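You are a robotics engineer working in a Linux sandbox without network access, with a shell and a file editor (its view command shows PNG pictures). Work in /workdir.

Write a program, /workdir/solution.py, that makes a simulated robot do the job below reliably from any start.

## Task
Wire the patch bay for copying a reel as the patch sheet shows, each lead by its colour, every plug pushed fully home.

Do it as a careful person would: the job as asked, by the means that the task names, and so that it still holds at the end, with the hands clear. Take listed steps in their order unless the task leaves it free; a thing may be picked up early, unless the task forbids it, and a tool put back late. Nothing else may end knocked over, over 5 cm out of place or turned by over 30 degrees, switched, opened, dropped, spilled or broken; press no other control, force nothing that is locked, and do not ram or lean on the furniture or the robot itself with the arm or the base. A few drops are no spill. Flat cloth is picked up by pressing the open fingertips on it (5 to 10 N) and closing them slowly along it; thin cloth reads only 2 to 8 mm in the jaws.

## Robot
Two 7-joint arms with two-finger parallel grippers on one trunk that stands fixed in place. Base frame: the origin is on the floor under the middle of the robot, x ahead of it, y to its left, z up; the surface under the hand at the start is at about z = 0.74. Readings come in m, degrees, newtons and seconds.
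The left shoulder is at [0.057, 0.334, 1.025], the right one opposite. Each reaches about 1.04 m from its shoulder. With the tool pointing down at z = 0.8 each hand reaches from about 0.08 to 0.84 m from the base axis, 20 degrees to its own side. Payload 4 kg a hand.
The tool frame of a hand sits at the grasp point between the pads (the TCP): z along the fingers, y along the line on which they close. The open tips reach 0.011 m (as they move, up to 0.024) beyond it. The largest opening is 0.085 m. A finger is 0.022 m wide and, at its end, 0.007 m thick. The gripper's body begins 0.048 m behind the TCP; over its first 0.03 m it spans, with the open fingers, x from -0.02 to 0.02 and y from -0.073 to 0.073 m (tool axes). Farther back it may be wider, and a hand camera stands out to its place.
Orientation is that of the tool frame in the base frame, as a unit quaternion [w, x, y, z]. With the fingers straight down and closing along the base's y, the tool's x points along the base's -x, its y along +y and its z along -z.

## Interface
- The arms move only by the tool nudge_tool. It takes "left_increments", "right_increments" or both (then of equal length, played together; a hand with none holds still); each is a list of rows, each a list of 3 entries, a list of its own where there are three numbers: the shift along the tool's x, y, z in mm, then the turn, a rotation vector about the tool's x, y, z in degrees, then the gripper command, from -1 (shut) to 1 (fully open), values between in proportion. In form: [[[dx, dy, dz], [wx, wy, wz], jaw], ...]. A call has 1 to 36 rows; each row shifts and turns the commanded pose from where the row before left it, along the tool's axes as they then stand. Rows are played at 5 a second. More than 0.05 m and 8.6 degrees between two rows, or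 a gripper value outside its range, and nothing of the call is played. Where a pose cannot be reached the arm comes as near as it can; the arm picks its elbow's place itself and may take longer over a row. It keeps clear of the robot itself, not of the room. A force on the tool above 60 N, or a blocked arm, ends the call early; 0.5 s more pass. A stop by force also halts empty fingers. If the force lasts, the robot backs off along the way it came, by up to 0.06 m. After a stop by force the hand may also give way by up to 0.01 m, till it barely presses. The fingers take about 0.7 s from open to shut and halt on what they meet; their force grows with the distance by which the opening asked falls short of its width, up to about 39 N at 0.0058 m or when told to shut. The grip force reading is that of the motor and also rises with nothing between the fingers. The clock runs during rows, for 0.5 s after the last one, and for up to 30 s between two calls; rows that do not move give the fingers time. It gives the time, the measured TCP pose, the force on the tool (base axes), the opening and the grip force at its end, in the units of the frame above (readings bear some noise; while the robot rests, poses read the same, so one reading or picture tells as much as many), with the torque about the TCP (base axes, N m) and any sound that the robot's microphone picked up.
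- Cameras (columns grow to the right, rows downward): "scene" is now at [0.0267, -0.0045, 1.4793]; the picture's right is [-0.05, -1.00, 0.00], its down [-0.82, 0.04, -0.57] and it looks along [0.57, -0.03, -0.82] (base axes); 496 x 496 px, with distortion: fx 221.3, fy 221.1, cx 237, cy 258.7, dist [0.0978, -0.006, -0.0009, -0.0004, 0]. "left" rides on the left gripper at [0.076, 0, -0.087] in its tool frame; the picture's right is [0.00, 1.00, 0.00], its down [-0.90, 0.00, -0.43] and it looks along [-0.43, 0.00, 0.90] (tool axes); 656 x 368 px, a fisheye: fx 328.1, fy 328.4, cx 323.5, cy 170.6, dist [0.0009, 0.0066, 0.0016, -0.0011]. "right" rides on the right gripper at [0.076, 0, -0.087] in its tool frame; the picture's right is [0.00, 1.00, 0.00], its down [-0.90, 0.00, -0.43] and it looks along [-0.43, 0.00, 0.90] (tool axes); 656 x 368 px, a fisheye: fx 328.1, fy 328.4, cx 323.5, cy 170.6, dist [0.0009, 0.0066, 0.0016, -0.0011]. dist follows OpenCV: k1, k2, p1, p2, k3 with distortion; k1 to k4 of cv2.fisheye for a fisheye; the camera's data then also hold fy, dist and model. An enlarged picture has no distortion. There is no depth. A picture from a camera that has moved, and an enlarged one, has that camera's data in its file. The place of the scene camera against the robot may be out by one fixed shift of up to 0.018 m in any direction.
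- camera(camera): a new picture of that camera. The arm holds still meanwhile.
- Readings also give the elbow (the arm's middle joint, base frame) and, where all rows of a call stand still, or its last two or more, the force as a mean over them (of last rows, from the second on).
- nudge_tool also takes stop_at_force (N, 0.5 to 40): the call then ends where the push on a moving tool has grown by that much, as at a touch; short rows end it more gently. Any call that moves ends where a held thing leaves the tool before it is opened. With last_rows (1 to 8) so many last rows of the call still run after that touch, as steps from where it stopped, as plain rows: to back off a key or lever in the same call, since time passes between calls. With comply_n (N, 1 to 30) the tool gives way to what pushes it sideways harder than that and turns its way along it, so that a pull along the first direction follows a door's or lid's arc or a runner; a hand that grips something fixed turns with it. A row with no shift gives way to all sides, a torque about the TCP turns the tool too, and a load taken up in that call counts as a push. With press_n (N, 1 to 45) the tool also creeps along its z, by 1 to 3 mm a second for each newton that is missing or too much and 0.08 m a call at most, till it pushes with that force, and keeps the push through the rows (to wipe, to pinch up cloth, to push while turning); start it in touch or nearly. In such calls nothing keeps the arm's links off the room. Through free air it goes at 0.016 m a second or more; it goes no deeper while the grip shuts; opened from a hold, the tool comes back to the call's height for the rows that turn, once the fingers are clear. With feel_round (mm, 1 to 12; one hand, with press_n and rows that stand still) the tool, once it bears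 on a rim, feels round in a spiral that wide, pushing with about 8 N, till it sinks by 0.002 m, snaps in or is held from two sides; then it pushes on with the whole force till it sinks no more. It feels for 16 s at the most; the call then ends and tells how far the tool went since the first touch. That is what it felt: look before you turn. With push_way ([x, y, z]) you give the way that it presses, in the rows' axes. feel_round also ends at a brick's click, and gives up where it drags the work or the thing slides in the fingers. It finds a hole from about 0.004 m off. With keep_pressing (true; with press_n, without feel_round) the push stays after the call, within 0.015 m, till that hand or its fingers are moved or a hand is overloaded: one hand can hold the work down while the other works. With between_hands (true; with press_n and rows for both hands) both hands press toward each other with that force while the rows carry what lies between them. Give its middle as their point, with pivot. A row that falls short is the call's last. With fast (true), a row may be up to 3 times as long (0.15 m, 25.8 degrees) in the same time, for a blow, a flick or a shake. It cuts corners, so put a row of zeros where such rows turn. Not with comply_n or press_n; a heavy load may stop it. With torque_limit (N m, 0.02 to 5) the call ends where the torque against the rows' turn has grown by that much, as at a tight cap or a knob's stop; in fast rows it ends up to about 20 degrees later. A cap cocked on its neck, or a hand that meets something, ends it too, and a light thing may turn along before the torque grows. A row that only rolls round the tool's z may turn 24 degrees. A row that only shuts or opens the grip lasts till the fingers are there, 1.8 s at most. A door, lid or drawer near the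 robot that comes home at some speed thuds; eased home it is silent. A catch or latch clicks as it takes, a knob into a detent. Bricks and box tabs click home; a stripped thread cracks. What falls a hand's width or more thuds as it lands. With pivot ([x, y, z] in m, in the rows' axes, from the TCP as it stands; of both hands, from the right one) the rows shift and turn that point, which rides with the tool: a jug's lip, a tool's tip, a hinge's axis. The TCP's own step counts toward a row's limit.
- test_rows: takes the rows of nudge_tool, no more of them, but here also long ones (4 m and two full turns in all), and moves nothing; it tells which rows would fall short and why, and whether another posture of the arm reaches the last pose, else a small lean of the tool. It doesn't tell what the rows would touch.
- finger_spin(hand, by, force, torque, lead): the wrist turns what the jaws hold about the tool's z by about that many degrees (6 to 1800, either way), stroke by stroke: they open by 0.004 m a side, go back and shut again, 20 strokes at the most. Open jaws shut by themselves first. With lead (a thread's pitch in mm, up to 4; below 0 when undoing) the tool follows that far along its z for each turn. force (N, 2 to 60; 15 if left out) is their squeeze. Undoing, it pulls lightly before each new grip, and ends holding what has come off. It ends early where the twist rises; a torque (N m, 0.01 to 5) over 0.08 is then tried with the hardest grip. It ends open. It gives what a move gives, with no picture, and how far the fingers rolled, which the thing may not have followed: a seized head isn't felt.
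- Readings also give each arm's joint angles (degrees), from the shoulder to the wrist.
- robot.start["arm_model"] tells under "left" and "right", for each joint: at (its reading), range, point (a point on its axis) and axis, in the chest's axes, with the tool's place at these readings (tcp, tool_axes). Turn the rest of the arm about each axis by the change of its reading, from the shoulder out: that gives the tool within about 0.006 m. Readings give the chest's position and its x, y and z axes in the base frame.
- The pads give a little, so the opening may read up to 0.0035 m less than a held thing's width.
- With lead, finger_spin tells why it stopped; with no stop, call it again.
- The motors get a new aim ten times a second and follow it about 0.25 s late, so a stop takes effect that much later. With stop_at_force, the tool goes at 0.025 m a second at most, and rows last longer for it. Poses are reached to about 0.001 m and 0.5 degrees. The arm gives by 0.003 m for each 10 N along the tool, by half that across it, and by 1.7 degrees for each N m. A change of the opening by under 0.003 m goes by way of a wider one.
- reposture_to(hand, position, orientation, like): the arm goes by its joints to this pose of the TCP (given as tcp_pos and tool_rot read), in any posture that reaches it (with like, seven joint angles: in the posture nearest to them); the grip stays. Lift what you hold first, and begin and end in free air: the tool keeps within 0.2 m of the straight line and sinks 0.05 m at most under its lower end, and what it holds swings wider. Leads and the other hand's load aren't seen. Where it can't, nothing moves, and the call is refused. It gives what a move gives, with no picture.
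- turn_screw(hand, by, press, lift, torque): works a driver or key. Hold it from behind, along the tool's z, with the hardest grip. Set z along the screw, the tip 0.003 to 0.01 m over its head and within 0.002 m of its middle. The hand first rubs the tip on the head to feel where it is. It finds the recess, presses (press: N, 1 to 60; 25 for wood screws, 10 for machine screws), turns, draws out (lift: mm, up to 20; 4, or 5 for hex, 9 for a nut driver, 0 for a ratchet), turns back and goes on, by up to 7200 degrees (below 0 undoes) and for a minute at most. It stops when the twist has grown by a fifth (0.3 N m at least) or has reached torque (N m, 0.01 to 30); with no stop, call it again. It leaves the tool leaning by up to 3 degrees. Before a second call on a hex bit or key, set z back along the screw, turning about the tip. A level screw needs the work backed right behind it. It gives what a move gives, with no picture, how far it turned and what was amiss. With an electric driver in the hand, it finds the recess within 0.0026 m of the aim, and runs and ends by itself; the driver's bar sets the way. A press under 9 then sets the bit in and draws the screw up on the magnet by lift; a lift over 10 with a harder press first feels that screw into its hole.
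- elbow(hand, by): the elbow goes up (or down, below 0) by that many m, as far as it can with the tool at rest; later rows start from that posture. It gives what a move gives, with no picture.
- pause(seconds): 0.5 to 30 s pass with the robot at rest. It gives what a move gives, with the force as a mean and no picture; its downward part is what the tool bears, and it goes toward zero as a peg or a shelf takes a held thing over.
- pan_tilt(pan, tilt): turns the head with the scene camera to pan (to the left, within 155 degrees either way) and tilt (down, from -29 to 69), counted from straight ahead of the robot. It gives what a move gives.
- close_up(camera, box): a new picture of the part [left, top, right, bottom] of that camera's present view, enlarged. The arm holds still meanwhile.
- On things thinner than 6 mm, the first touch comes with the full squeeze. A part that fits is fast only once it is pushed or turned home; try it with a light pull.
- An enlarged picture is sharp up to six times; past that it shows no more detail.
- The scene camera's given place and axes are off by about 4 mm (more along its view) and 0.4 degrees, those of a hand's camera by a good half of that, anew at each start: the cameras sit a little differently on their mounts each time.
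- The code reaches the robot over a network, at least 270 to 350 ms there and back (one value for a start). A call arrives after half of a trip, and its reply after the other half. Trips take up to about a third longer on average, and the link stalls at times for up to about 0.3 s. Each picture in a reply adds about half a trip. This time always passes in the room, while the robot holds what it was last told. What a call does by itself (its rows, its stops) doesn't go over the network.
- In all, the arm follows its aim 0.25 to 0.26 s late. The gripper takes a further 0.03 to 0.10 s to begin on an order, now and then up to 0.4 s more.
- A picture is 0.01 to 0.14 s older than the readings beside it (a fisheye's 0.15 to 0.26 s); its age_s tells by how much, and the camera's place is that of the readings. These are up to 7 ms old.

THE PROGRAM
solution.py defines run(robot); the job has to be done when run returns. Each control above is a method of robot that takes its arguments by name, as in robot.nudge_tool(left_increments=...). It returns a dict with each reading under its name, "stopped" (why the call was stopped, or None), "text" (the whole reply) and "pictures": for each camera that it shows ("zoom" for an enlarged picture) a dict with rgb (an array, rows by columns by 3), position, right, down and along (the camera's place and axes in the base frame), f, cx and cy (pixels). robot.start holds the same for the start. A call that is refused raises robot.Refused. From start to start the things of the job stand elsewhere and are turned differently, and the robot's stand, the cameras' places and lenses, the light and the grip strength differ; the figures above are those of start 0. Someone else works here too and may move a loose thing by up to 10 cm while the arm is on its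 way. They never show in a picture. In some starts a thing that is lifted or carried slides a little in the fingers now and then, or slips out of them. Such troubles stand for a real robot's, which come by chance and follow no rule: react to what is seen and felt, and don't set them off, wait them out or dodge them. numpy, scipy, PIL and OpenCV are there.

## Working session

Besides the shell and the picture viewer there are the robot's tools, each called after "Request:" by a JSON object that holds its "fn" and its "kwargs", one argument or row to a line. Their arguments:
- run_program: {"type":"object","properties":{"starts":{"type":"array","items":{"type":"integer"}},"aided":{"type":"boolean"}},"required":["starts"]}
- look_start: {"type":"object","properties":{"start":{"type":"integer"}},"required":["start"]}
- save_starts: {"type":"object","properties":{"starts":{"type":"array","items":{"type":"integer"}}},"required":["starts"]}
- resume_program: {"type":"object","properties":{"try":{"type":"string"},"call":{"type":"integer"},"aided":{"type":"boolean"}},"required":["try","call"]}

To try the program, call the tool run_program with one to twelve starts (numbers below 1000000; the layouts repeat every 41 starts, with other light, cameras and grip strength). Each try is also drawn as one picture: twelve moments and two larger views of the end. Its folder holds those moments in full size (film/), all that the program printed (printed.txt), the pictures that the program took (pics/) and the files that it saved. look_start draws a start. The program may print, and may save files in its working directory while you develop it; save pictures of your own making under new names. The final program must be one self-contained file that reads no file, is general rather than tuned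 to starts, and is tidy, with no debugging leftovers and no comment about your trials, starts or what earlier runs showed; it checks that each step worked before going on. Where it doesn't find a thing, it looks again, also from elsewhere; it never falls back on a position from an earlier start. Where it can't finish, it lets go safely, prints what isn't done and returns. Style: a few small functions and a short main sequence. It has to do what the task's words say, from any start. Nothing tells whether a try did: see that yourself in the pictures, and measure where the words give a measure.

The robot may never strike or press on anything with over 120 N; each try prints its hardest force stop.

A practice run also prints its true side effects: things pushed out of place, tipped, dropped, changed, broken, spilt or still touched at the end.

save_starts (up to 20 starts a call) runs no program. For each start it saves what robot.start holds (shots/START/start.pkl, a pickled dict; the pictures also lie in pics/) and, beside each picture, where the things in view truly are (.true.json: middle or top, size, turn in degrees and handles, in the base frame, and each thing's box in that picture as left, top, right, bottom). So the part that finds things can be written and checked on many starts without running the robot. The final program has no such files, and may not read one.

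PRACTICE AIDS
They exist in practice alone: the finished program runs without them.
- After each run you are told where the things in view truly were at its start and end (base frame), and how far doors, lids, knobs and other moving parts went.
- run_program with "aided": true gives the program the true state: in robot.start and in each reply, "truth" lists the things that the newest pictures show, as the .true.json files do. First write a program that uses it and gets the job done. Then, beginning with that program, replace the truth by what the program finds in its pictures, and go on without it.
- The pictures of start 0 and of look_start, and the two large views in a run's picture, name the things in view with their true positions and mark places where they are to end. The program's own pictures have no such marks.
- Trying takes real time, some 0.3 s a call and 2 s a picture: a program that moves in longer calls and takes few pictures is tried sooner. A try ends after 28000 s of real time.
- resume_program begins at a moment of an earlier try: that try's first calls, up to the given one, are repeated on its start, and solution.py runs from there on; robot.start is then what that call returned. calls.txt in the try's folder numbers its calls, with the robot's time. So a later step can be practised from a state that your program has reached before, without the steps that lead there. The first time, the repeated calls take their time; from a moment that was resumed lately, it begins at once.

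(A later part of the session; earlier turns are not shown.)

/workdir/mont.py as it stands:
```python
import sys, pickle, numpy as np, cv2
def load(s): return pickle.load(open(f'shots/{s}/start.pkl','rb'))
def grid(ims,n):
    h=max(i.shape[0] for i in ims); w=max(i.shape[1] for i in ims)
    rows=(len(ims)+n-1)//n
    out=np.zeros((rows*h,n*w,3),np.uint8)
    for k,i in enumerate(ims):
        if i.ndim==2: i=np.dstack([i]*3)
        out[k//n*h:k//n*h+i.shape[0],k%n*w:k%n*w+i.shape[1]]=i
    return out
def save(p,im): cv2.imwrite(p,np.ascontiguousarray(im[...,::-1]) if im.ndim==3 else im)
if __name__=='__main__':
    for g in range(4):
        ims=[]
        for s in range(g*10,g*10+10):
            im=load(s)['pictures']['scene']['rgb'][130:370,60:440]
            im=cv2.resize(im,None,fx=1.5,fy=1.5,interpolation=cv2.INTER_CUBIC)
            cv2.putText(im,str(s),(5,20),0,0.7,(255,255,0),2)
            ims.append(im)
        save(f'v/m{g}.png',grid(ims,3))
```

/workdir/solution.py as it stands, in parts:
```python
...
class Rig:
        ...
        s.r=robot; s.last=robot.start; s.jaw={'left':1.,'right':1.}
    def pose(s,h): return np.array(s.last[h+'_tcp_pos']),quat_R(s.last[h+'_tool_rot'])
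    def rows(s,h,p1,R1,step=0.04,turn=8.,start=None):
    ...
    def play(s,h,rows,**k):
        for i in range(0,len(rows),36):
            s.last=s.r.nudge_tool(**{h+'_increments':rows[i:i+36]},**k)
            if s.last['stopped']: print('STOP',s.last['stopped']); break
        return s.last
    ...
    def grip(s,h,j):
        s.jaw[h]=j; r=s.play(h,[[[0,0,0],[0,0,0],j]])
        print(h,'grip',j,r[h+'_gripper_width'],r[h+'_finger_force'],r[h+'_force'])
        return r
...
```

View /workdir/v/a.png

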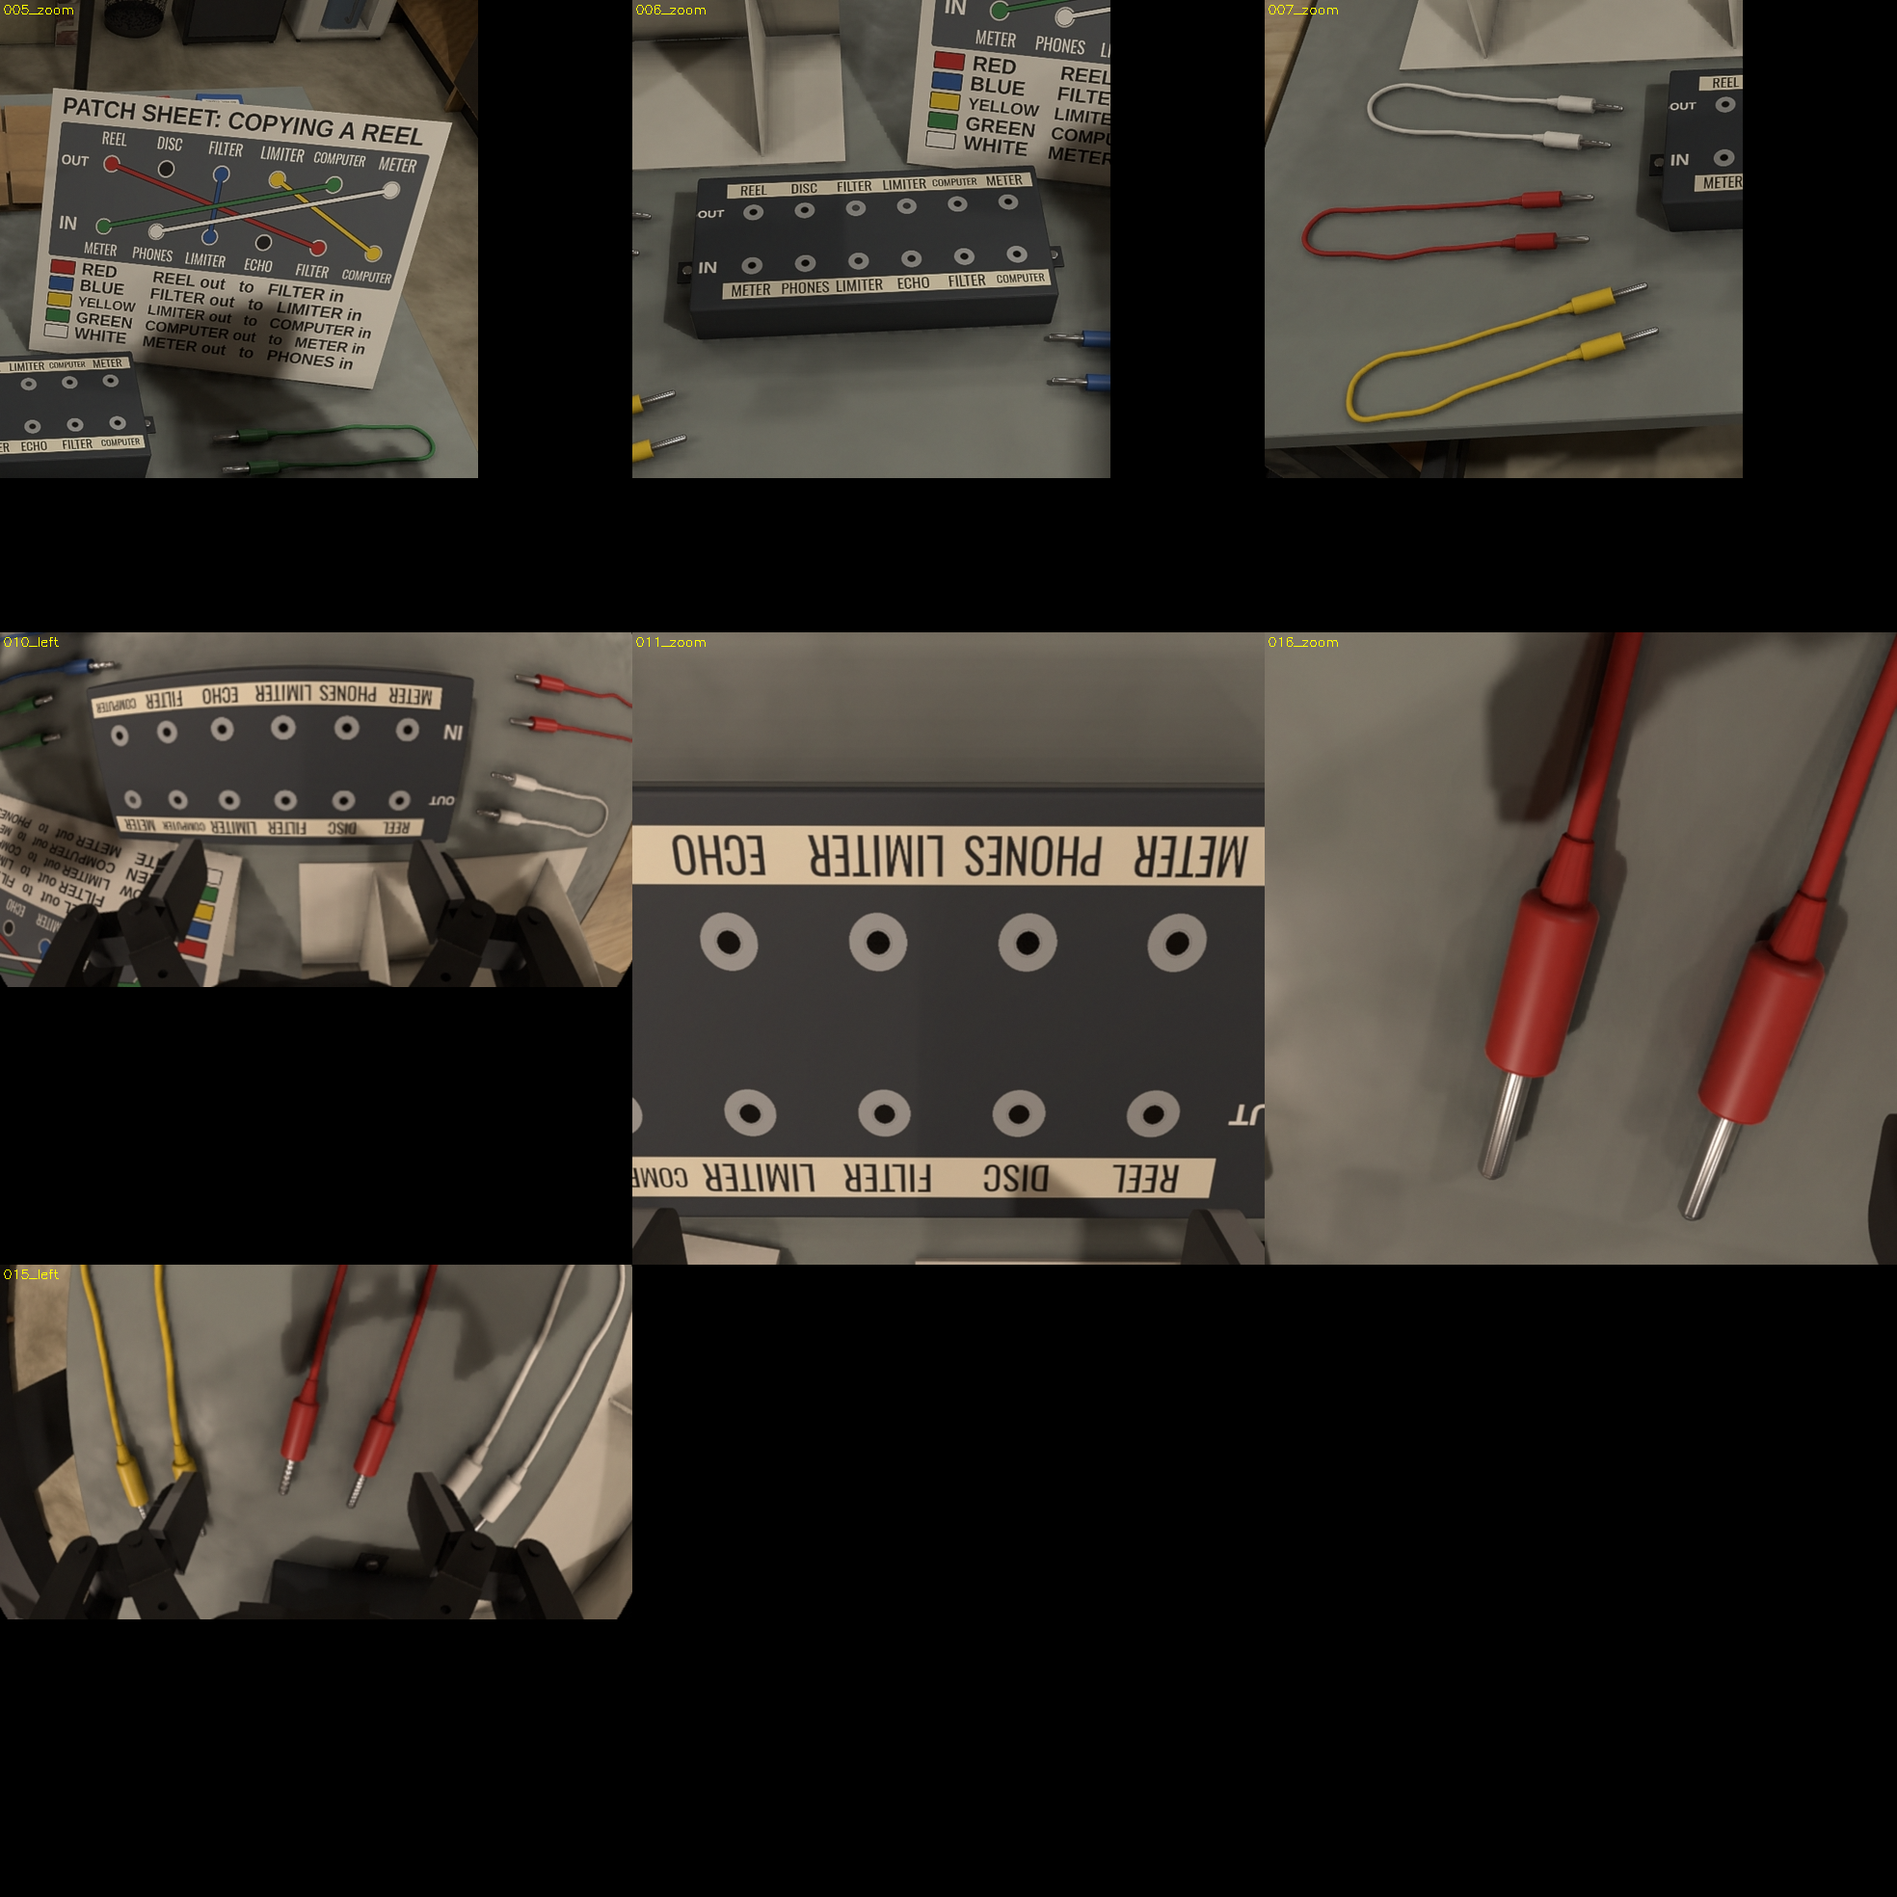

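```bash
cd /workdir; cat > kin0.py <<'E'
import numpy as np, pickle
from scipy.spatial.transform import Rotation as Rot
def rot(axis,a):
    x,y,z=axis; K=np.array([[0,-z,y],[z,0,-x],[-y,x,0]]); return np.eye(3)+np.sin(a)*K+(1-np.cos(a))*K@K
class Kin:
    def __init__(s,start,h):
        m=start['arm_model'][h]; s.c=np.array(start['chest position']); A=np.array(start['chest axes']).T
        s.at=np.radians(m['at']); s.lim=np.radians(m['range'])
        s.pt=np.array(m['point'])@A.T+s.c; s.ax=np.array(m['axis'])@A.T; s.ax/=np.linalg.norm(s.ax,axis=1)[:,None]
        s.tcp=A@np.array(m['tcp'])+s.c; s.R=A@np.array(m['tool_axes']).T
    def fk(s,q):
        R=np.eye(3);t=np.zeros(3);P=[];W=[]
        for i in range(7):
            P.append(R@s.pt[i]+t);W.append(R@s.ax[i])
            Q=rot(s.ax[i],q[i]-s.at[i]); t=t+R@(s.pt[i]-Q@s.pt[i]); R=R@Q
        return R@s.tcp+t,R@s.R,np.array(P),np.array(W)
    def ik(s,q,p,R,it=60,center=0.0):
        q=np.array(q,float)
        for k in range(it):
            t,Q,P,W=s.fk(q)
            e=np.r_[p-t,0.3*Rot.from_matrix(R@Q.T).as_rotvec()]
            if np.linalg.norm(e)<1e-4 and (center==0 or k>it-10): break
            J=np.r_[np.cross(W,t-P).T,0.3*W.T]
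            Ji=J.T@np.linalg.inv(J@J.T+1e-4*np.eye(6))
            d=Ji@e
            if center and k<it-15:
                mid=s.lim.mean(1);hw=(s.lim[:,1]-s.lim[:,0])/2
                u=(q-mid)/hw
                d+=(np.eye(7)-Ji@J)@(-center*u**7/hw)
            d*=min(1,0.3/max(np.abs(d).max(),1e-9))
            q=np.clip(q+d,s.lim[:,0],s.lim[:,1])
        return q,np.linalg.norm(e)
    def margin(s,q): return np.degrees(min((q-s.lim[:,0]).min(),(s.lim[:,1]-q).min()))
def Rz(d): return rot([0,0,1],np.radians(d))
def grasp_R(az,phi):
    d=Rz(az)@[1,0,0];up=np.array([0,0,1.]);f=np.radians(phi)
    z=np.cos(f)*d-np.sin(f)*up;x=np.sin(f)*d+np.cos(f)*up
    return np.c_[x,np.cross(z,x),z]
if __name__=='__main__':
    st=pickle.load(open('shots/0/start.pkl','rb'))
    k=Kin(st,'left')
    for q,p in [([-24.7, 97.8, -116.3, 107.0, 90.0, 117.3, 175.2],[.4785,.2448,.8142]),([10.2, 55.6, -59.9, 62.6, 45.9, 83.8, 119.2],[.5489,.0019,.9279])]:
        print(k.fk(np.radians(q))[0]-p)
    print(np.round(k.fk(np.zeros(7))[2],4),np.round(k.fk(np.zeros(7))[3],3),k.fk(np.zeros(7))[:2])
    k2=Kin(st,'right');print(np.round(k2.fk(np.zeros(7))[2],4),np.round(k2.fk(np.zeros(7))[3],3),k2.fk(np.zeros(7))[:2])
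    rng=np.random.default_rng(0)
    def best(p,R):
        out=[]
        for j7 in (-120,0,120):
          for j1,j3 in ((-30,-50),(30,50),(0,0)):
            q,e=k.ik(np.radians([j1,35,j3,90,0,50,j7]),np.array(p),R,center=0.5)
            if e<1e-3: out.append((k.margin(q),q))
        if not out: return 'none'
        m,q=max(out,key=lambda a:a[0]); return round(m),np.round(np.degrees(q)).astype(int).tolist(),np.round(k.fk(q)[2][3],2)
    for p in ([0.47,0.25,0.765],[0.38,0.1,0.765],[0.38,-0.15,0.765]):
        for az in range(-180,180,30): print('pick',p,az,best(p,grasp_R(az,28)))
    for p in ([0.52,0.1,0.82],[0.58,-0.14,0.82]):
        for az in range(-180,180,30): print('ins',p,az,best(p,grasp_R(az,118)))
E
python3 kin0.py
```

```text
[-0.00015511  0.0002597  -0.00031868]
[ 1.29640208e-05 -3.03613028e-05  3.62158749e-04]
[[0.06   0.3301 0.8963]
 [0.06   0.3355 1.0247]
 [0.06   0.3419 1.2351]
 [0.06   0.3355 1.4455]
 [0.06   0.3291 1.6539]
 [0.06   0.3289 1.7599]
 [0.06   0.3288 1.9273]] [[ 0.  0. -1.]
 [-0.  1.  0.]
 [-0.  0.  1.]
 [-0.  1. -0.]
 [-0.  0.  1.]
 [-0.  1. -0.]
 [-0.  0.  1.]] (array([0.05999202, 0.32889551, 2.0693937 ]), array([[-1.00000002e+00,  4.68922997e-05, -1.21071685e-04],
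       [-4.69153267e-05, -1.00000001e+00,  2.50148122e-05],
       [-1.21060512e-04,  2.50004893e-05,  1.00000002e+00]]))
[[ 0.06   -0.3299  0.8963]
 [ 0.06   -0.3353  1.0247]
 [ 0.0601 -0.3417  1.2351]
 [ 0.06   -0.3352  1.4455]
 [ 0.06   -0.3288  1.654 ]
 [ 0.0601 -0.3287  1.7599]
 [ 0.06   -0.3285  1.9273]] [[ 0.  0.  1.]
 [-0.  1.  0.]
 [ 0.  0. -1.]
 [-0.  1. -0.]
 [-0.  0. -1.]
 [-0.  1.  0.]
 [-0. -0. -1.]] (array([ 0.0600192 , -0.32850425,  2.06936623]), array([[-1.00000001e+00,  7.97863015e-05,  1.01060438e-05],
       [-7.97859733e-05, -1.00000000e+00,  3.24973671e-05],
       [ 1.01086366e-05,  3.25065607e-05,  1.00000000e+00]]))
pick [0.47, 0.25, 0.765] -180 none
pick [0.47, 0.25, 0.765] -150 (13, [-18, 83, -37, 52, 4, 104, 141], array([0.45, 0.47, 1.08]))
pick [0.47, 0.25, 0.765] -120 (40, [-40, 82, -50, 76, 4, 77, 124], array([0.37, 0.6 , 1.09]))
pick [0.47, 0.25, 0.765] -90 (44, [-57, 79, -51, 101, -4, 43, 120], array([0.28, 0.68, 1.11]))
pick [0.47, 0.25, 0.765] -60 (18, [-71, 87, -57, 127, 51, 0, 57], array([0.19, 0.73, 1.05]))
pick [0.47, 0.25, 0.765] -30 none
pick [0.47, 0.25, 0.765] 0 none
pick [0.47, 0.25, 0.765] 30 (11, [38, 66, -16, 134, -72, -81, -16], array([0.36, 0.1 , 1.2 ]))
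pick [0.47, 0.25, 0.765] 60 (36, [40, 63, -13, 109, -107, -75, 5], array([0.35, 0.09, 1.21]))
pick [0.47, 0.25, 0.765] 90 (48, [67, 78, 49, 85, 0, 69, -123], array([ 0.23, -0.05,  1.11]))
pick [0.47, 0.25, 0.765] 120 (19, [45, 79, 36, 60, 0, 98, -139], array([0.36, 0.04, 1.1 ]))
pick [0.47, 0.25, 0.765] 150 none
pick [0.38, 0.1, 0.765] -180 (13, [6, 82, -39, 57, 8, 104, 143], array([0.47, 0.29, 1.09]))
pick [0.38, 0.1, 0.765] -150 (38, [-12, 79, -43, 77, 0, 79, 131], array([0.46, 0.42, 1.11]))
pick [0.38, 0.1, 0.765] -120 (44, [-32, 80, -52, 101, 0, 48, 119], array([0.4 , 0.56, 1.1 ]))
pick [0.38, 0.1, 0.765] -90 (20, [-49, 89, -59, 125, 36, 10, 77], array([0.33, 0.66, 1.04]))
pick [0.38, 0.1, 0.765] -60 none
pick [0.38, 0.1, 0.765] -30 none
pick [0.38, 0.1, 0.765] 0 (4, [68, 69, -12, 141, -68, -83, -26], array([ 0.21, -0.03,  1.18]))
pick [0.38, 0.1, 0.765] 30 (28, [62, 65, -21, 117, -100, -80, -4], array([ 0.24, -0.  ,  1.21]))
pick [0.38, 0.1, 0.765] 60 (50, [97, 76, 48, 94, 3, 61, -124], array([ 0.02, -0.08,  1.12]))
pick [0.38, 0.1, 0.765] 90 (27, [77, 77, 40, 70, -1, 90, -135], array([ 0.16, -0.07,  1.11]))
pick [0.38, 0.1, 0.765] 120 (6, [59, 81, 37, 53, -11, 111, -149], array([ 0.28, -0.02,  1.08]))
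pick [0.38, 0.1, 0.765] 150 none
pick [0.38, -0.15, 0.765] -180 none
pick [0.38, -0.15, 0.765] -150 (37, [16, 87, -50, 50, -4, 80, 116], array([0.47, 0.23, 1.05]))
pick [0.38, -0.15, 0.765] -120 (49, [3, 77, -45, 88, -30, 37, 126], array([0.47, 0.31, 1.12]))
pick [0.38, -0.15, 0.765] -90 (30, [-9, 93, -66, 115, -16, -19, 111], array([0.47, 0.41, 1.01]))
pick [0.38, -0.15, 0.765] -60 (16, [12, 87, -56, 129, -3, -73, 67], array([0.47, 0.25, 1.05]))
pick [0.38, -0.15, 0.765] -30 (24, [52, 69, -33, 121, -42, -86, 21], array([0.31, 0.02, 1.18]))
pick [0.38, -0.15, 0.765] 0 (48, [90, 64, 9, 97, -100, -55, 23], array([ 0.06, -0.05,  1.21]))
pick [0.38, -0.15, 0.765] 30 (46, [100, 80, 41, 63, 17, 70, -120], array([-0.  , -0.08,  1.1 ]))
pick [0.38, -0.15, 0.765] 60 none
pick [0.38, -0.15, 0.765] 90 none
pick [0.38, -0.15, 0.765] 120 none
pick [0.38, -0.15, 0.765] 150 none
ins [0.52, 0.1, 0.82] -180 (29, [6, 45, -45, 116, 90, 45, 67], array([0.35, 0.31, 1.33]))
ins [0.52, 0.1, 0.82] -150 (41, [17, 47, -40, 104, 73, 59, 51], array([0.36, 0.25, 1.31]))
ins [0.52, 0.1, 0.82] -120 (56, [39, 47, -6, 89, 38, 58, 53], array([0.3 , 0.14, 1.31]))
ins [0.52, 0.1, 0.82] -90 (45, [50, 54, 21, 73, 6, 72, 53], array([0.29, 0.07, 1.27]))
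ins [0.52, 0.1, 0.82] -60 (30, [41, 60, 18, 59, -1, 87, 32], array([0.34, 0.09, 1.23]))
ins [0.52, 0.1, 0.82] -30 (23, [27, 62, 0, 52, 1, 94, 3], array([0.39, 0.16, 1.22]))
ins [0.52, 0.1, 0.82] 0 (27, [18, 61, -7, 56, -4, 90, -22], array([0.41, 0.22, 1.23]))
ins [0.52, 0.1, 0.82] 30 (41, [4, 58, -25, 68, -1, 76, -50], array([0.41, 0.31, 1.25]))
ins [0.52, 0.1, 0.82] 60 (61, [-5, 52, -29, 84, -5, 55, -72], array([0.39, 0.37, 1.29]))
ins [0.52, 0.1, 0.82] 90 (45, [-15, 49, -41, 100, 5, 32, -107], array([0.36, 0.42, 1.3 ]))
ins [0.52, 0.1, 0.82] 120 (31, [-4, 39, -27, 114, -17, 10, -118], array([0.32, 0.35, 1.35]))
ins [0.52, 0.1, 0.82] 150 (25, [11, 35, -20, 120, -76, -9, -97], array([0.3 , 0.29, 1.37]))
ins [0.58, -0.14, 0.82] -180 (68, [52, 54, 1, 70, 32, 42, 107], array([0.28, 0.07, 1.27]))
ins [0.58, -0.14, 0.82] -150 (46, [65, 66, 32, 48, -2, 65, 99], array([ 0.23, -0.02,  1.19]))
ins [0.58, -0.14, 0.82] -120 none
ins [0.58, -0.14, 0.82] -90 none
ins [0.58, -0.14, 0.82] -60 none
ins [0.58, -0.14, 0.82] -30 none
ins [0.58, -0.14, 0.82] 0 none
ins [0.58, -0.14, 0.82] 30 none
ins [0.58, -0.14, 0.82] 60 (39, [30, 67, 1, 41, -30, 74, -81], array([0.4 , 0.14, 1.19]))
ins [0.58, -0.14, 0.82] 90 (65, [36, 56, 8, 67, -42, 50, -97], array([0.35, 0.13, 1.26]))
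ins [0.58, -0.14, 0.82] 120 (64, [61, 57, 46, 81, -74, 48, -108], array([0.24, 0.02, 1.25]))
ins [0.58, -0.14, 0.82] 150 (53, [29, 54, -30, 80, 59, 34, 122], array([0.36, 0.17, 1.28]))
```

```bash
cd /workdir; python3 - <<'E'
import json,pickle,numpy as np
for s in range(40):
    T=json.load(open(f'shots/{s}/pics/000_scene.true.json'))['things']
    st=pickle.load(open(f'shots/{s}/start.pkl','rb'))
    P=[t for t in T if t['name']=='jack plug']
    sh=[(t['name'][:6],t['centre'],t['yaw']) for t in T if 'patch sheet'==t['name'] or 'leaf' in t['name']]
    sc=st['pictures']['scene'];h=st['pictures']['left']
    print(s,len(P),min(p['foot_top_z'][0] for p in P),max(p['foot_top_z'][1] for p in P),min(p['tilt'] for p in P),sh,round(sc['f']),sc['model'][:3],sc['rgb'].shape[:2],round(h['f']),h.get('model'),h['rgb'].shape[:2],st['chest position'][2], [int(st[k+'_joint angles'][6]) for k in('left','right')])
E
```

```text
0 10 0.74 0.755 90 [('patch ', [0.728, -0.297, 0.873], -102.0)] 221 rad (496, 496) 328 fisheye (368, 656) 1.0247 [151, 143]
1 10 0.74 0.755 90 [] 236 rad (496, 496) 328 fisheye (368, 656) 1.0248 [-159, 139]
2 10 0.74 0.755 90 [('patch ', [0.842, -0.269, 0.873], -99.0)] 231 rad (496, 496) 328 fisheye (368, 656) 1.0248 [148, 141]
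3 10 0.74 0.755 90 [('patch ', [0.765, -0.247, 0.873], -89.0)] 177 rad (496, 496) 328 fisheye (368, 656) 1.0249 [139, 143]
4 10 0.74 0.755 90 [('patch ', [0.832, -0.414, 0.873], -99.0)] 194 rad (496, 496) 328 fisheye (368, 656) 1.0247 [143, 140]
5 10 0.739 0.756 90 [] 225 rad (496, 496) 328 fisheye (368, 656) 1.0246 [152, 143]
6 10 0.739 0.756 90 [('patch ', [0.751, -0.244, 0.873], -91.0)] 181 rad (496, 496) 328 fisheye (368, 656) 1.0246 [144, 140]
7 10 0.74 0.755 90 [('return', [0.831, 0.2, 0.873], 90.0)] 235 rad (496, 496) 328 fisheye (368, 656) 1.0247 [144, 142]
8 10 0.739 0.757 90 [('return', [0.781, 0.15, 0.873], 90.0)] 248 rad (496, 496) 328 fisheye (368, 656) 1.0247 [156, 142]
9 10 0.739 0.756 90 [('patch ', [0.797, -0.328, 0.873], -94.0)] 241 rad (496, 496) 328 fisheye (368, 656) 1.0247 [163, 140]
10 10 0.74 0.755 90 [('patch ', [0.721, -0.23, 0.873], -96.0)] 224 rad (496, 496) 328 fisheye (368, 656) 1.0249 [143, 140]
11 10 0.739 0.756 90 [] 176 rad (496, 496) 328 fisheye (368, 656) 1.0249 [161, 144]
12 10 0.739 0.756 89 [] 206 rad (496, 496) 328 fisheye (368, 656) 1.0247 [152, 140]
13 10 0.74 0.755 90 [('patch ', [0.894, -0.201, 0.873], -99.0)] 222 rad (496, 496) 328 fisheye (368, 656) 1.0251 [156, 140]
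14 10 0.737 0.762 87 [] 187 rad (496, 496) 328 fisheye (368, 656) 1.0249 [126, 140]
15 10 0.74 0.755 90 [('patch ', [0.782, -0.26, 0.873], -90.0)] 204 rad (496, 496) 328 fisheye (368, 656) 1.0247 [142, 143]
16 10 0.74 0.755 90 [('patch ', [0.778, -0.266, 0.873], -92.0)] 225 rad (496, 496) 328 fisheye (368, 656) 1.0246 [153, 143]
17 10 0.74 0.755 90 [('patch ', [0.783, -0.409, 0.873], -98.0)] 171 rad (496, 496) 328 fisheye (368, 656) 1.0249 [142, 138]
18 10 0.739 0.756 90 [('patch ', [0.798, -0.356, 0.873], -95.0)] 171 rad (496, 496) 328 fisheye (368, 656) 1.0247 [142, 139]
19 10 0.738 0.757 88 [] 183 rad (496, 496) 328 fisheye (368, 656) 1.0248 [142, 139]
20 10 0.74 0.755 90 [('return', [0.881, 0.15, 0.873], 90.0)] 218 rad (496, 496) 328 fisheye (368, 656) 1.0248 [140, 140]
21 10 0.739 0.756 90 [('patch ', [0.832, -0.335, 0.873], -96.0)] 223 rad (496, 496) 328 fisheye (368, 656) 1.0246 [157, 139]
22 10 0.74 0.755 90 [('return', [0.781, 0.15, 0.873], 90.0)] 215 rad (496, 496) 328 fisheye (368, 656) 1.0248 [137, 142]
23 10 0.74 0.755 90 [] 178 rad (496, 496) 328 fisheye (368, 656) 1.025 [152, 139]
24 10 0.74 0.755 90 [('return', [0.881, 0.1, 0.873], 90.0)] 226 rad (496, 496) 328 fisheye (368, 656) 1.0248 [150, 136]
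25 10 0.739 0.757 88 [] 190 rad (496, 496) 328 fisheye (368, 656) 1.0248 [146, 145]
26 10 0.74 0.755 90 [('return', [0.831, 0.1, 0.873], 90.0)] 218 rad (496, 496) 328 fisheye (368, 656) 1.0247 [141, 139]
27 10 0.74 0.755 90 [] 208 rad (496, 496) 328 fisheye (368, 656) 1.025 [151, 140]
28 10 0.74 0.755 90 [('patch ', [0.73, -0.226, 0.873], -100.0)] 182 rad (496, 496) 328 fisheye (368, 656) 1.0249 [-144, 142]
29 10 0.74 0.755 90 [] 225 rad (496, 496) 328 fisheye (368, 656) 1.0247 [-155, 142]
30 10 0.74 0.755 90 [] 222 rad (496, 496) 328 fisheye (368, 656) 1.0248 [-155, 142]
31 10 0.74 0.755 90 [('patch ', [0.725, -0.282, 0.873], -94.0)] 215 rad (496, 496) 328 fisheye (368, 656) 1.0248 [149, 143]
32 10 0.74 0.755 90 [('patch ', [0.786, -0.315, 0.873], -95.0)] 168 rad (496, 496) 328 fisheye (368, 656) 1.0248 [151, 138]
33 10 0.739 0.756 89 [] 206 rad (496, 496) 328 fisheye (368, 656) 1.0247 [141, 139]
34 10 0.739 0.758 90 [] 222 rad (496, 496) 328 fisheye (368, 656) 1.0248 [147, 142]
35 10 0.74 0.755 90 [] 194 rad (496, 496) 328 fisheye (368, 656) 1.0247 [148, 140]
36 10 0.74 0.755 90 [] 172 rad (496, 496) 328 fisheye (368, 656) 1.0249 [142, 145]
37 10 0.739 0.756 89 [('patch ', [0.837, -0.212, 0.873], -91.0)] 219 rad (496, 496) 328 fisheye (368, 656) 1.0248 [136, 144]
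38 10 0.74 0.755 90 [('patch ', [0.875, -0.29, 0.873], -92.0)] 197 rad (496, 496) 328 fisheye (368, 656) 1.0249 [150, 139]
39 10 0.738 0.757 89 [('return', [0.831, 0.1, 0.873], 90.0)] 221 rad (496, 496) 328 fisheye (368, 656) 1.025 [148, 137]
```

```bash
cd /workdir; cat > lib1.py <<'E'
import time, pickle, json
import cv2
import numpy as np
from scipy.spatial.transform import Rotation
UP=np.array([0,0,1.])
def unit(v): return np.asarray(v,float)/np.linalg.norm(v)
def rot(axis,a):
    x,y,z=axis; K=np.array([[0,-z,y],[z,0,-x],[-y,x,0]]); return np.eye(3)+np.sin(a)*K+(1-np.cos(a))*K@K
def Rz(d): return rot([0,0,1],np.radians(d))
def frame(az,phi):
    d=Rz(az)@[1,0,0];f=np.radians(phi)
    z=np.cos(f)*d-np.sin(f)*UP;x=np.sin(f)*d+np.cos(f)*UP
    return np.c_[x,np.cross(z,x),z]
def project(pic,P):
    c=(np.asarray(P,float)-pic['position'])@np.array([pic['right'],pic['down'],pic['along']]).T
    xy=c[...,:2]/np.maximum(c[...,2:],1e-4); r=np.linalg.norm(xy,axis=-1,keepdims=True)+1e-12
    k=pic.get('dist')
    if pic.get('model')=='fisheye':
        t=np.arctan(r); xy=xy/r*t*(1+k[0]*t**2+k[1]*t**4+k[2]*t**6+k[3]*t**8)
    elif k is not None:
        xy=xy*(1+k[0]*r**2+k[1]*r**4+k[4]*r**6)
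    return xy*[pic['f'],pic.get('fy',pic['f'])]+[pic['cx'],pic['cy']]
class Kin:
    def __init__(s,start,h):
        m=start['arm_model'][h]; s.c=np.array(start['chest position']); A=np.array(start['chest axes']).T
        s.at=np.radians(m['at']); s.lim=np.radians(m['range'])
        s.pt=np.array(m['point'])@A.T+s.c; s.ax=np.array(m['axis'])@A.T; s.ax/=np.linalg.norm(s.ax,axis=1)[:,None]
        s.tcp=A@np.array(m['tcp'])+s.c; s.R=A@np.array(m['tool_axes']).T
    def fk(s,q):
        R=np.eye(3);t=np.zeros(3);P=[];W=[]
        for i in range(7):
            P.append(R@s.pt[i]+t);W.append(R@s.ax[i])
            Q=rot(s.ax[i],q[i]-s.at[i]); t=t+R@(s.pt[i]-Q@s.pt[i]); R=R@Q
        return R@s.tcp+t,R@s.R,np.array(P),np.array(W)
    def ik(s,q,p,R,it=60,center=0.0):
        q=np.array(q,float)
        for k in range(it):
            t,Q,P,W=s.fk(q)
            e=np.r_[p-t,0.3*Rotation.from_matrix(R@Q.T).as_rotvec()]
            if np.linalg.norm(e)<1e-4 and (center==0 or k>it-10): break
            J=np.r_[np.cross(W,t-P).T,0.3*W.T]
            Ji=J.T@np.linalg.inv(J@J.T+1e-4*np.eye(6))
            d=Ji@e
            if center and k<it-15:
                mid=s.lim.mean(1);hw=(s.lim[:,1]-s.lim[:,0])/2
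                u=(q-mid)/hw
                d+=(np.eye(7)-Ji@J)@(-center*u**7/hw)
            d*=min(1,0.3/max(np.abs(d).max(),1e-9))
            q=np.clip(q+d,s.lim[:,0],s.lim[:,1])
        return q,np.linalg.norm(e)
    def margin(s,q): return np.degrees(min((q-s.lim[:,0]).min(),(s.lim[:,1]-q).min()))
    def best(k,p,R,sgn=1):
        out=[]
        for j7 in (-120,0,120):
          for j1,j3 in ((-30,-50),(30,50),(0,0)):
            q,e=k.ik(np.radians([j1,35,j3,90,0,50,j7]),np.array(p),R,center=0.5)
            if e<1e-3: out.append((k.margin(q),q))
        return max(out,key=lambda a:a[0])[1]
class Rig:
    def __init__(s,robot):
        s.r=robot; s.last=robot.start; s.jaw={'left':1.,'right':1.}
        try: s.model=pickle.load(open('/workdir/shots/0/start.pkl','rb'))
        except Exception: s.model=robot.start
        s.kin={h:Kin(s.model,h) for h in s.jaw}; s.n=0
    def pose(s,h):
        q=s.last[h+'_tool_rot']
        return np.array(s.last[h+'_tcp_pos']),Rotation.from_quat([q[1],q[2],q[3],q[0]]).as_matrix()
    def rows(s,h,p1,R1,step=0.04,turn=8.,start=None):
        p0,R0=start or s.pose(h)
        w=Rotation.from_matrix(R0.T@R1).as_rotvec()
        n=max(1,int(np.ceil(max(np.linalg.norm(p1-p0)/step,np.degrees(np.linalg.norm(w))/turn))))
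        out=[];R=R0
        for i in range(n):
            out.append([(R.T@(p1-p0)/n*1000).tolist(),np.degrees(w/n).tolist(),s.jaw[h]])
            R=R@Rotation.from_rotvec(w/n).as_matrix()
        return out
    def play(s,h,rows,**k):
        for i in range(0,len(rows),36):
            s.last=s.r.nudge_tool(**{h+'_increments':rows[i:i+36]},**k)
            s.extra()
            if s.last['stopped']: print('STOP',s.last['stopped']); break
        return s.last
    def extra(s):
        e={k:v for k,v in s.last.items() if not k.startswith(('left_','right_','chest','head','text','time_s','pictures','truth','stopped')) and 'joints allow' not in k}
        if e: print('  EXTRA',e)
    def rep(s,h,what,p,R):
        q,Q=s.pose(h);r=s.last
        print(h,what,np.round(p,4),'err',np.round((q-p)*1000,1),'deg',np.round(np.degrees(Rotation.from_matrix(Q@R.T).as_rotvec()),1),'F',r[h+'_force'],'T',r[h+'_wrist_torque'],'w',r[h+'_gripper_width'],'J',np.round(r[h+'_joint angles']).astype(int),'t',r['time_s'])
    def go(s,h,p,R=None,step=0.04,turn=8.,hold=0,**k):
        R=s.pose(h)[1] if R is None else R
        r=s.play(h,s.rows(h,np.array(p,float),R,step,turn)+[[[0,0,0],[0,0,0],s.jaw[h]]]*hold,**k)
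        s.rep(h,'go',p,R)
        return r
    def jump(s,h,p,R,q=None):
        q=s.kin[h].best(p,R) if q is None else q
        x,y,z,w=Rotation.from_matrix(R).as_quat()
        s.last=s.r.reposture_to(hand=h,position=[float(a) for a in p],orientation=[w,x,y,z],like=np.degrees(q).tolist())
        s.extra(); s.rep(h,'jump %s'%np.round(np.degrees(q)),p,R)
    def grip(s,h,j):
        s.jaw[h]=j; r=s.play(h,[[[0,0,0],[0,0,0],j]])
        print(h,'grip',j,r[h+'_gripper_width'],r[h+'_finger_force'],r[h+'_force'])
        return r
    def cam(s,c):
        if c=='scene':
            if not hasattr(s,'sc'): s.sc=s.r.camera(camera='scene')['pictures']['scene']
            return s.sc
        p,R=s.pose(c); m=s.model['pictures'][c]; q=s.model[c+'_tool_rot']; R0=Rotation.from_quat([q[1],q[2],q[3],q[0]]).as_matrix()
        Q=R@R0.T
        return dict(m,position=p+Q@(m['position']-s.model[c+'_tcp_pos']),right=Q@m['right'],down=Q@m['down'],along=Q@m['along'])
    def zoom(s,c,P,rad,name=None):
        pic=s.cam(c); P=np.array(P)
        uv=project(pic,[P+rad*a*pic[b] for a in(-1,1) for b in('right','down')])
        H,W=pic['rgb'].shape[:2]
        box=[int(max(0,uv[:,0].min())),int(max(0,uv[:,1].min())),int(min(W,uv[:,0].max())),int(min(H,uv[:,1].max()))]
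        r=s.r.close_up(camera=c,box=box); z=r['pictures']['zoom']
        if name:
            z=dict(z,truth=r.get('truth'),poses={h:s.pose(h) for h in s.jaw})
            pickle.dump(z,open(name+'.pkl','wb'))
        return z
E
cat lib1.py > solution.py; cat >> solution.py <<'E'
def run(robot):
    g=Rig(robot); t=time.time()
    g.go('right',[0.4,-0.4,1.05])
    B=np.array([0.55,-0.03,0.79])
    def view(h,az,pitch,dist,name,B=B,rad=0.14,jump=False):
        R=frame(az,pitch); a=R@[-0.43,0,0.903]
        p=B-a*dist-R@[0.076,0,-0.087]
        (g.jump if jump else g.go)(h,p,R,**({} if jump else dict(hold=2)))
        g.zoom(h,B,rad,name)
    view('left',-90,65,0.3,'b0',jump=True)
    view('left',-120,80,0.25,'b1')
    view('left',-150,100,0.25,'b2')
    view('left',-180,115,0.25,'b3')
    view('left',-60,65,0.25,'b4')
    print(time.time()-t)
    P=np.array([0.473,0.236,0.7475])
    view('left',-90,65,0.16,'p0',P,0.05)
    view('left',-90,35,0.16,'p1',P,0.05)
    view('left',-120,65,0.16,'p2',P,0.05)
    g.grip('left',-1+2*15/85)
    g.go('left',[0.45,0.1,1.0],frame(-90,90)@np.eye(3))
    g.go('left',[0.45,0.1,1.0],frame(-180,90))
    R=frame(90,0); R=frame(90,-25.5)
    g.jump('right',np.array([0.45,-0.25,1.08])-R@[0.076,0,-0.087],frame(90,0))
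    robot.camera(camera='right')
    g.zoom('right',[0.45,0.1,1.06],0.14,'g0')
    g.go('left',[0.45,0.1,1.0],frame(-90,90))
    g.zoom('right',[0.45,0.1,1.06],0.14,'g1')
    print(time.time()-t)
E
```

```text
(no output)
```

Request:
{"fn": "run_program", "kwargs": {
  "starts": [0]
}}

```text
start 0: the program ran to its end; ended at 48 s after 25 calls; force stops 0; side effects: none; picture: runs/005_start0/film.png
truly, at the start (base frame, m): patch lead middle [0.495, 0.366, 0.743]; jack plug middle [0.473, 0.236, 0.747], turned 165.0 degrees; jack plug middle [0.517, 0.236, 0.747], turned 107.0 degrees; patch lead middle [0.424, -0.348, 0.743]; jack plug middle [0.415, -0.217, 0.747], turned 53.0 degrees; jack plug middle [0.459, -0.221, 0.747], turned 155.0 degrees; patch lead middle [0.359, 0.299, 0.743]; jack plug middle [0.372, 0.169, 0.747], turned 161.0 degrees; jack plug middle [0.415, 0.18, 0.747], turned 178.0 degrees; patch lead middle [0.512, -0.442, 0.743]; jack plug middle [0.485, -0.314, 0.747], turned 169.0 degrees; jack plug middle [0.529, -0.312, 0.747], turned 90.0 degrees; patch lead middle [0.627, 0.348, 0.743]; jack plug middle [0.582, 0.225, 0.747], turned 71.0 degrees; jack plug middle [0.625, 0.218, 0.747], turned 153.0 degrees; patch sheet middle [0.728, -0.297, 0.873], turned -102.0 degrees
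truly, at the end (base frame, m): patch lead middle [0.495, 0.366, 0.743]; jack plug middle [0.473, 0.236, 0.747], turned 165.0 degrees; jack plug middle [0.517, 0.236, 0.747], turned 107.0 degrees; patch lead middle [0.424, -0.348, 0.743]; jack plug middle [0.415, -0.217, 0.747], turned 53.0 degrees; jack plug middle [0.459, -0.221, 0.747], turned 155.0 degrees; patch lead middle [0.359, 0.299, 0.743]; jack plug middle [0.372, 0.169, 0.747], turned 161.0 degrees; jack plug middle [0.415, 0.18, 0.747], turned 178.0 degrees; patch lead middle [0.512, -0.442, 0.743]; jack plug middle [0.485, -0.314, 0.747], turned 169.0 degrees; jack plug middle [0.529, -0.312, 0.747], turned 90.0 degrees; patch lead middle [0.627, 0.348, 0.743]; jack plug middle [0.582, 0.225, 0.747], turned 71.0 degrees; jack plug middle [0.625, 0.218, 0.747], turned 153.0 degrees; patch sheet middle [0.728, -0.297, 0.873], turned -102.0 degrees
right go [ 0.4  -0.4   1.05] err [ 0.1 -2.2  1.4] deg [ 0.1 -0.1  0. ] F [0.4, -0.7, 0.2] T [0.02, -0.01, 0.0] w 0.0852 J [-66  16 -68  98  15  77 176] t 2.3
left jump [  2.  39. -36.  76.   1.  58.  60.] [ 5.500e-01 -3.000e-04  9.791e-01] err [-0.2  0.2 -0.5] deg [ 0.  -0.3  0.1] F [-0.9, 0.5, 0.3] T [0.01, -0.05, -0.01] w 0.0851 J [  2  39 -37  77   1  57  60] t 8.1
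left go [ 0.5465 -0.036   0.9321] err [-0.4  0.1  0.7] deg [0.  0.1 0.1] F [-0.3, 0.5, -0.1] T [-0.01, 0.02, 0.03] w 0.0851 J [ 18  50 -34  58  16  76  75] t 10.8
left go [ 0.5023 -0.0576  0.9212] err [0.2 0.6 0. ] deg [-0.1  0.1 -0.3] F [-0.3, 0.5, 0.4] T [-0.02, -0.01, -0.02] w 0.0851 J [ 30  46 -32  69  34  72  85] t 13.5
left go [ 0.4628 -0.03    0.9024] err [ 0.4  0.3 -0.1] deg [-0.  0. -0.] F [-1.1, 0.4, 0.6] T [0.02, -0.02, 0.01] w 0.0851 J [ 32  34 -31 100  54  49  87] t 16.1
left go [ 0.535  -0.0039  0.9291] err [-0.7 -1.2  0.3] deg [0.1 0.1 0. ] F [0.3, 0.5, 0.6] T [0.0, 0.0, 0.03] w 0.0851 J [ 12  32 -25  95   2  33  27] t 21.2
19.79063844680786
left go [0.473  0.2668 0.7966] err [ 2.9 -1.1 -1.2] deg [-0.2 -0.1 -0.1] F [-0.2, 0.4, 0.1] T [0.0, -0.01, -0.01] w 0.0851 J [-38  49 -45 110  13  33  84] t 24.4
left go [0.473  0.2872 0.7746] err [-1.6  0.2 -0.2] deg [ 0.3 -0.1  0.4] F [-0.2, 0.2, 0.3] T [0.01, -0.01, 0.03] w 0.0851 J [-61  77 -57 102   9  45 106] t 26.9
left go [0.4884 0.2627 0.7966] err [-1.1  0.6  1.2] deg [ 0.   0.1 -0.4] F [0.2, -0.1, 0.4] T [-0.02, -0.02, -0.03] w 0.0851 J [-35  58 -52  95  24  56 101] t 29.8
left grip -0.6470588235294117 0.0149 0.0 [-0.4, 1.5, 0.6]
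left go [0.45 0.1  1.  ] err [ 1.7  4.  -1.5] deg [-0.2 -0.1 -0.1] F [0.5, -0.8, 0.4] T [0.03, 0.0, -0.01] w 0.0149 J [  2  28 -42  87  19  72  43] t 34.8
left go [0.45 0.1  1.  ] err [-0.7 -2.9  0. ] deg [-0.1  0.2  0.2] F [0.2, 0.3, 0.0] T [0.0, -0.01, -0.04] w 0.0149 J [ -7  36 -65  86  33  79 120] t 38.0
right jump [-60.  89. -92. 113.   0.  37.  88.] [ 0.45   -0.1388  1.0489] err [-0.5 -0.3 -0.2] deg [-0.1 -0.2  0.1] F [0.0, 0.1, -0.3] T [-0.02, 0.04, 0.02] w 0.0852 J [-60  90 -92 113   1  37  88] t 43.5
left go [0.45 0.1  1.  ] err [ 0.3 -1.  -0.1] deg [-0.1  0.2 -0.3] F [0.5, -1.3, 0.2] T [0.0, 0.03, 0.02] w 0.0149 J [  4  28 -41  86  18  73  43] t 47.7
43.31037187576294
```

```bash
cd /workdir; ls runs/005_start0; cat > gp.py <<'E'
import sys, cv2, numpy as np, pickle
from mont import grid, save
out,n,sc=sys.argv[1],int(sys.argv[2]),float(sys.argv[3])
ims=[]
for f in sys.argv[4:]:
    im=pickle.load(open(f,'rb'))['rgb'] if f.endswith('pkl') else cv2.imread(f)[...,::-1]
    k=sc/im.shape[1]
    im=cv2.resize(np.ascontiguousarray(im),None,fx=k,fy=k,interpolation=cv2.INTER_AREA if k<1 else cv2.INTER_CUBIC)
    cv2.putText(im,f.split('/')[-1][:-4],(3,14),0,0.45,(255,255,0),1); ims.append(im)
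save(out,grid(ims,n))
E
python3 gp.py v/a.png 4 400 $(find runs/005_start0 -name '*.pkl' | sort)
```

```text
b0.pkl
b1.pkl
b2.pkl
b3.pkl
b4.pkl
calls.txt
film
film.png
g0.pkl
g1.pkl
p0.pkl
p1.pkl
p2.pkl
pics
printed.txt
solution.py
```

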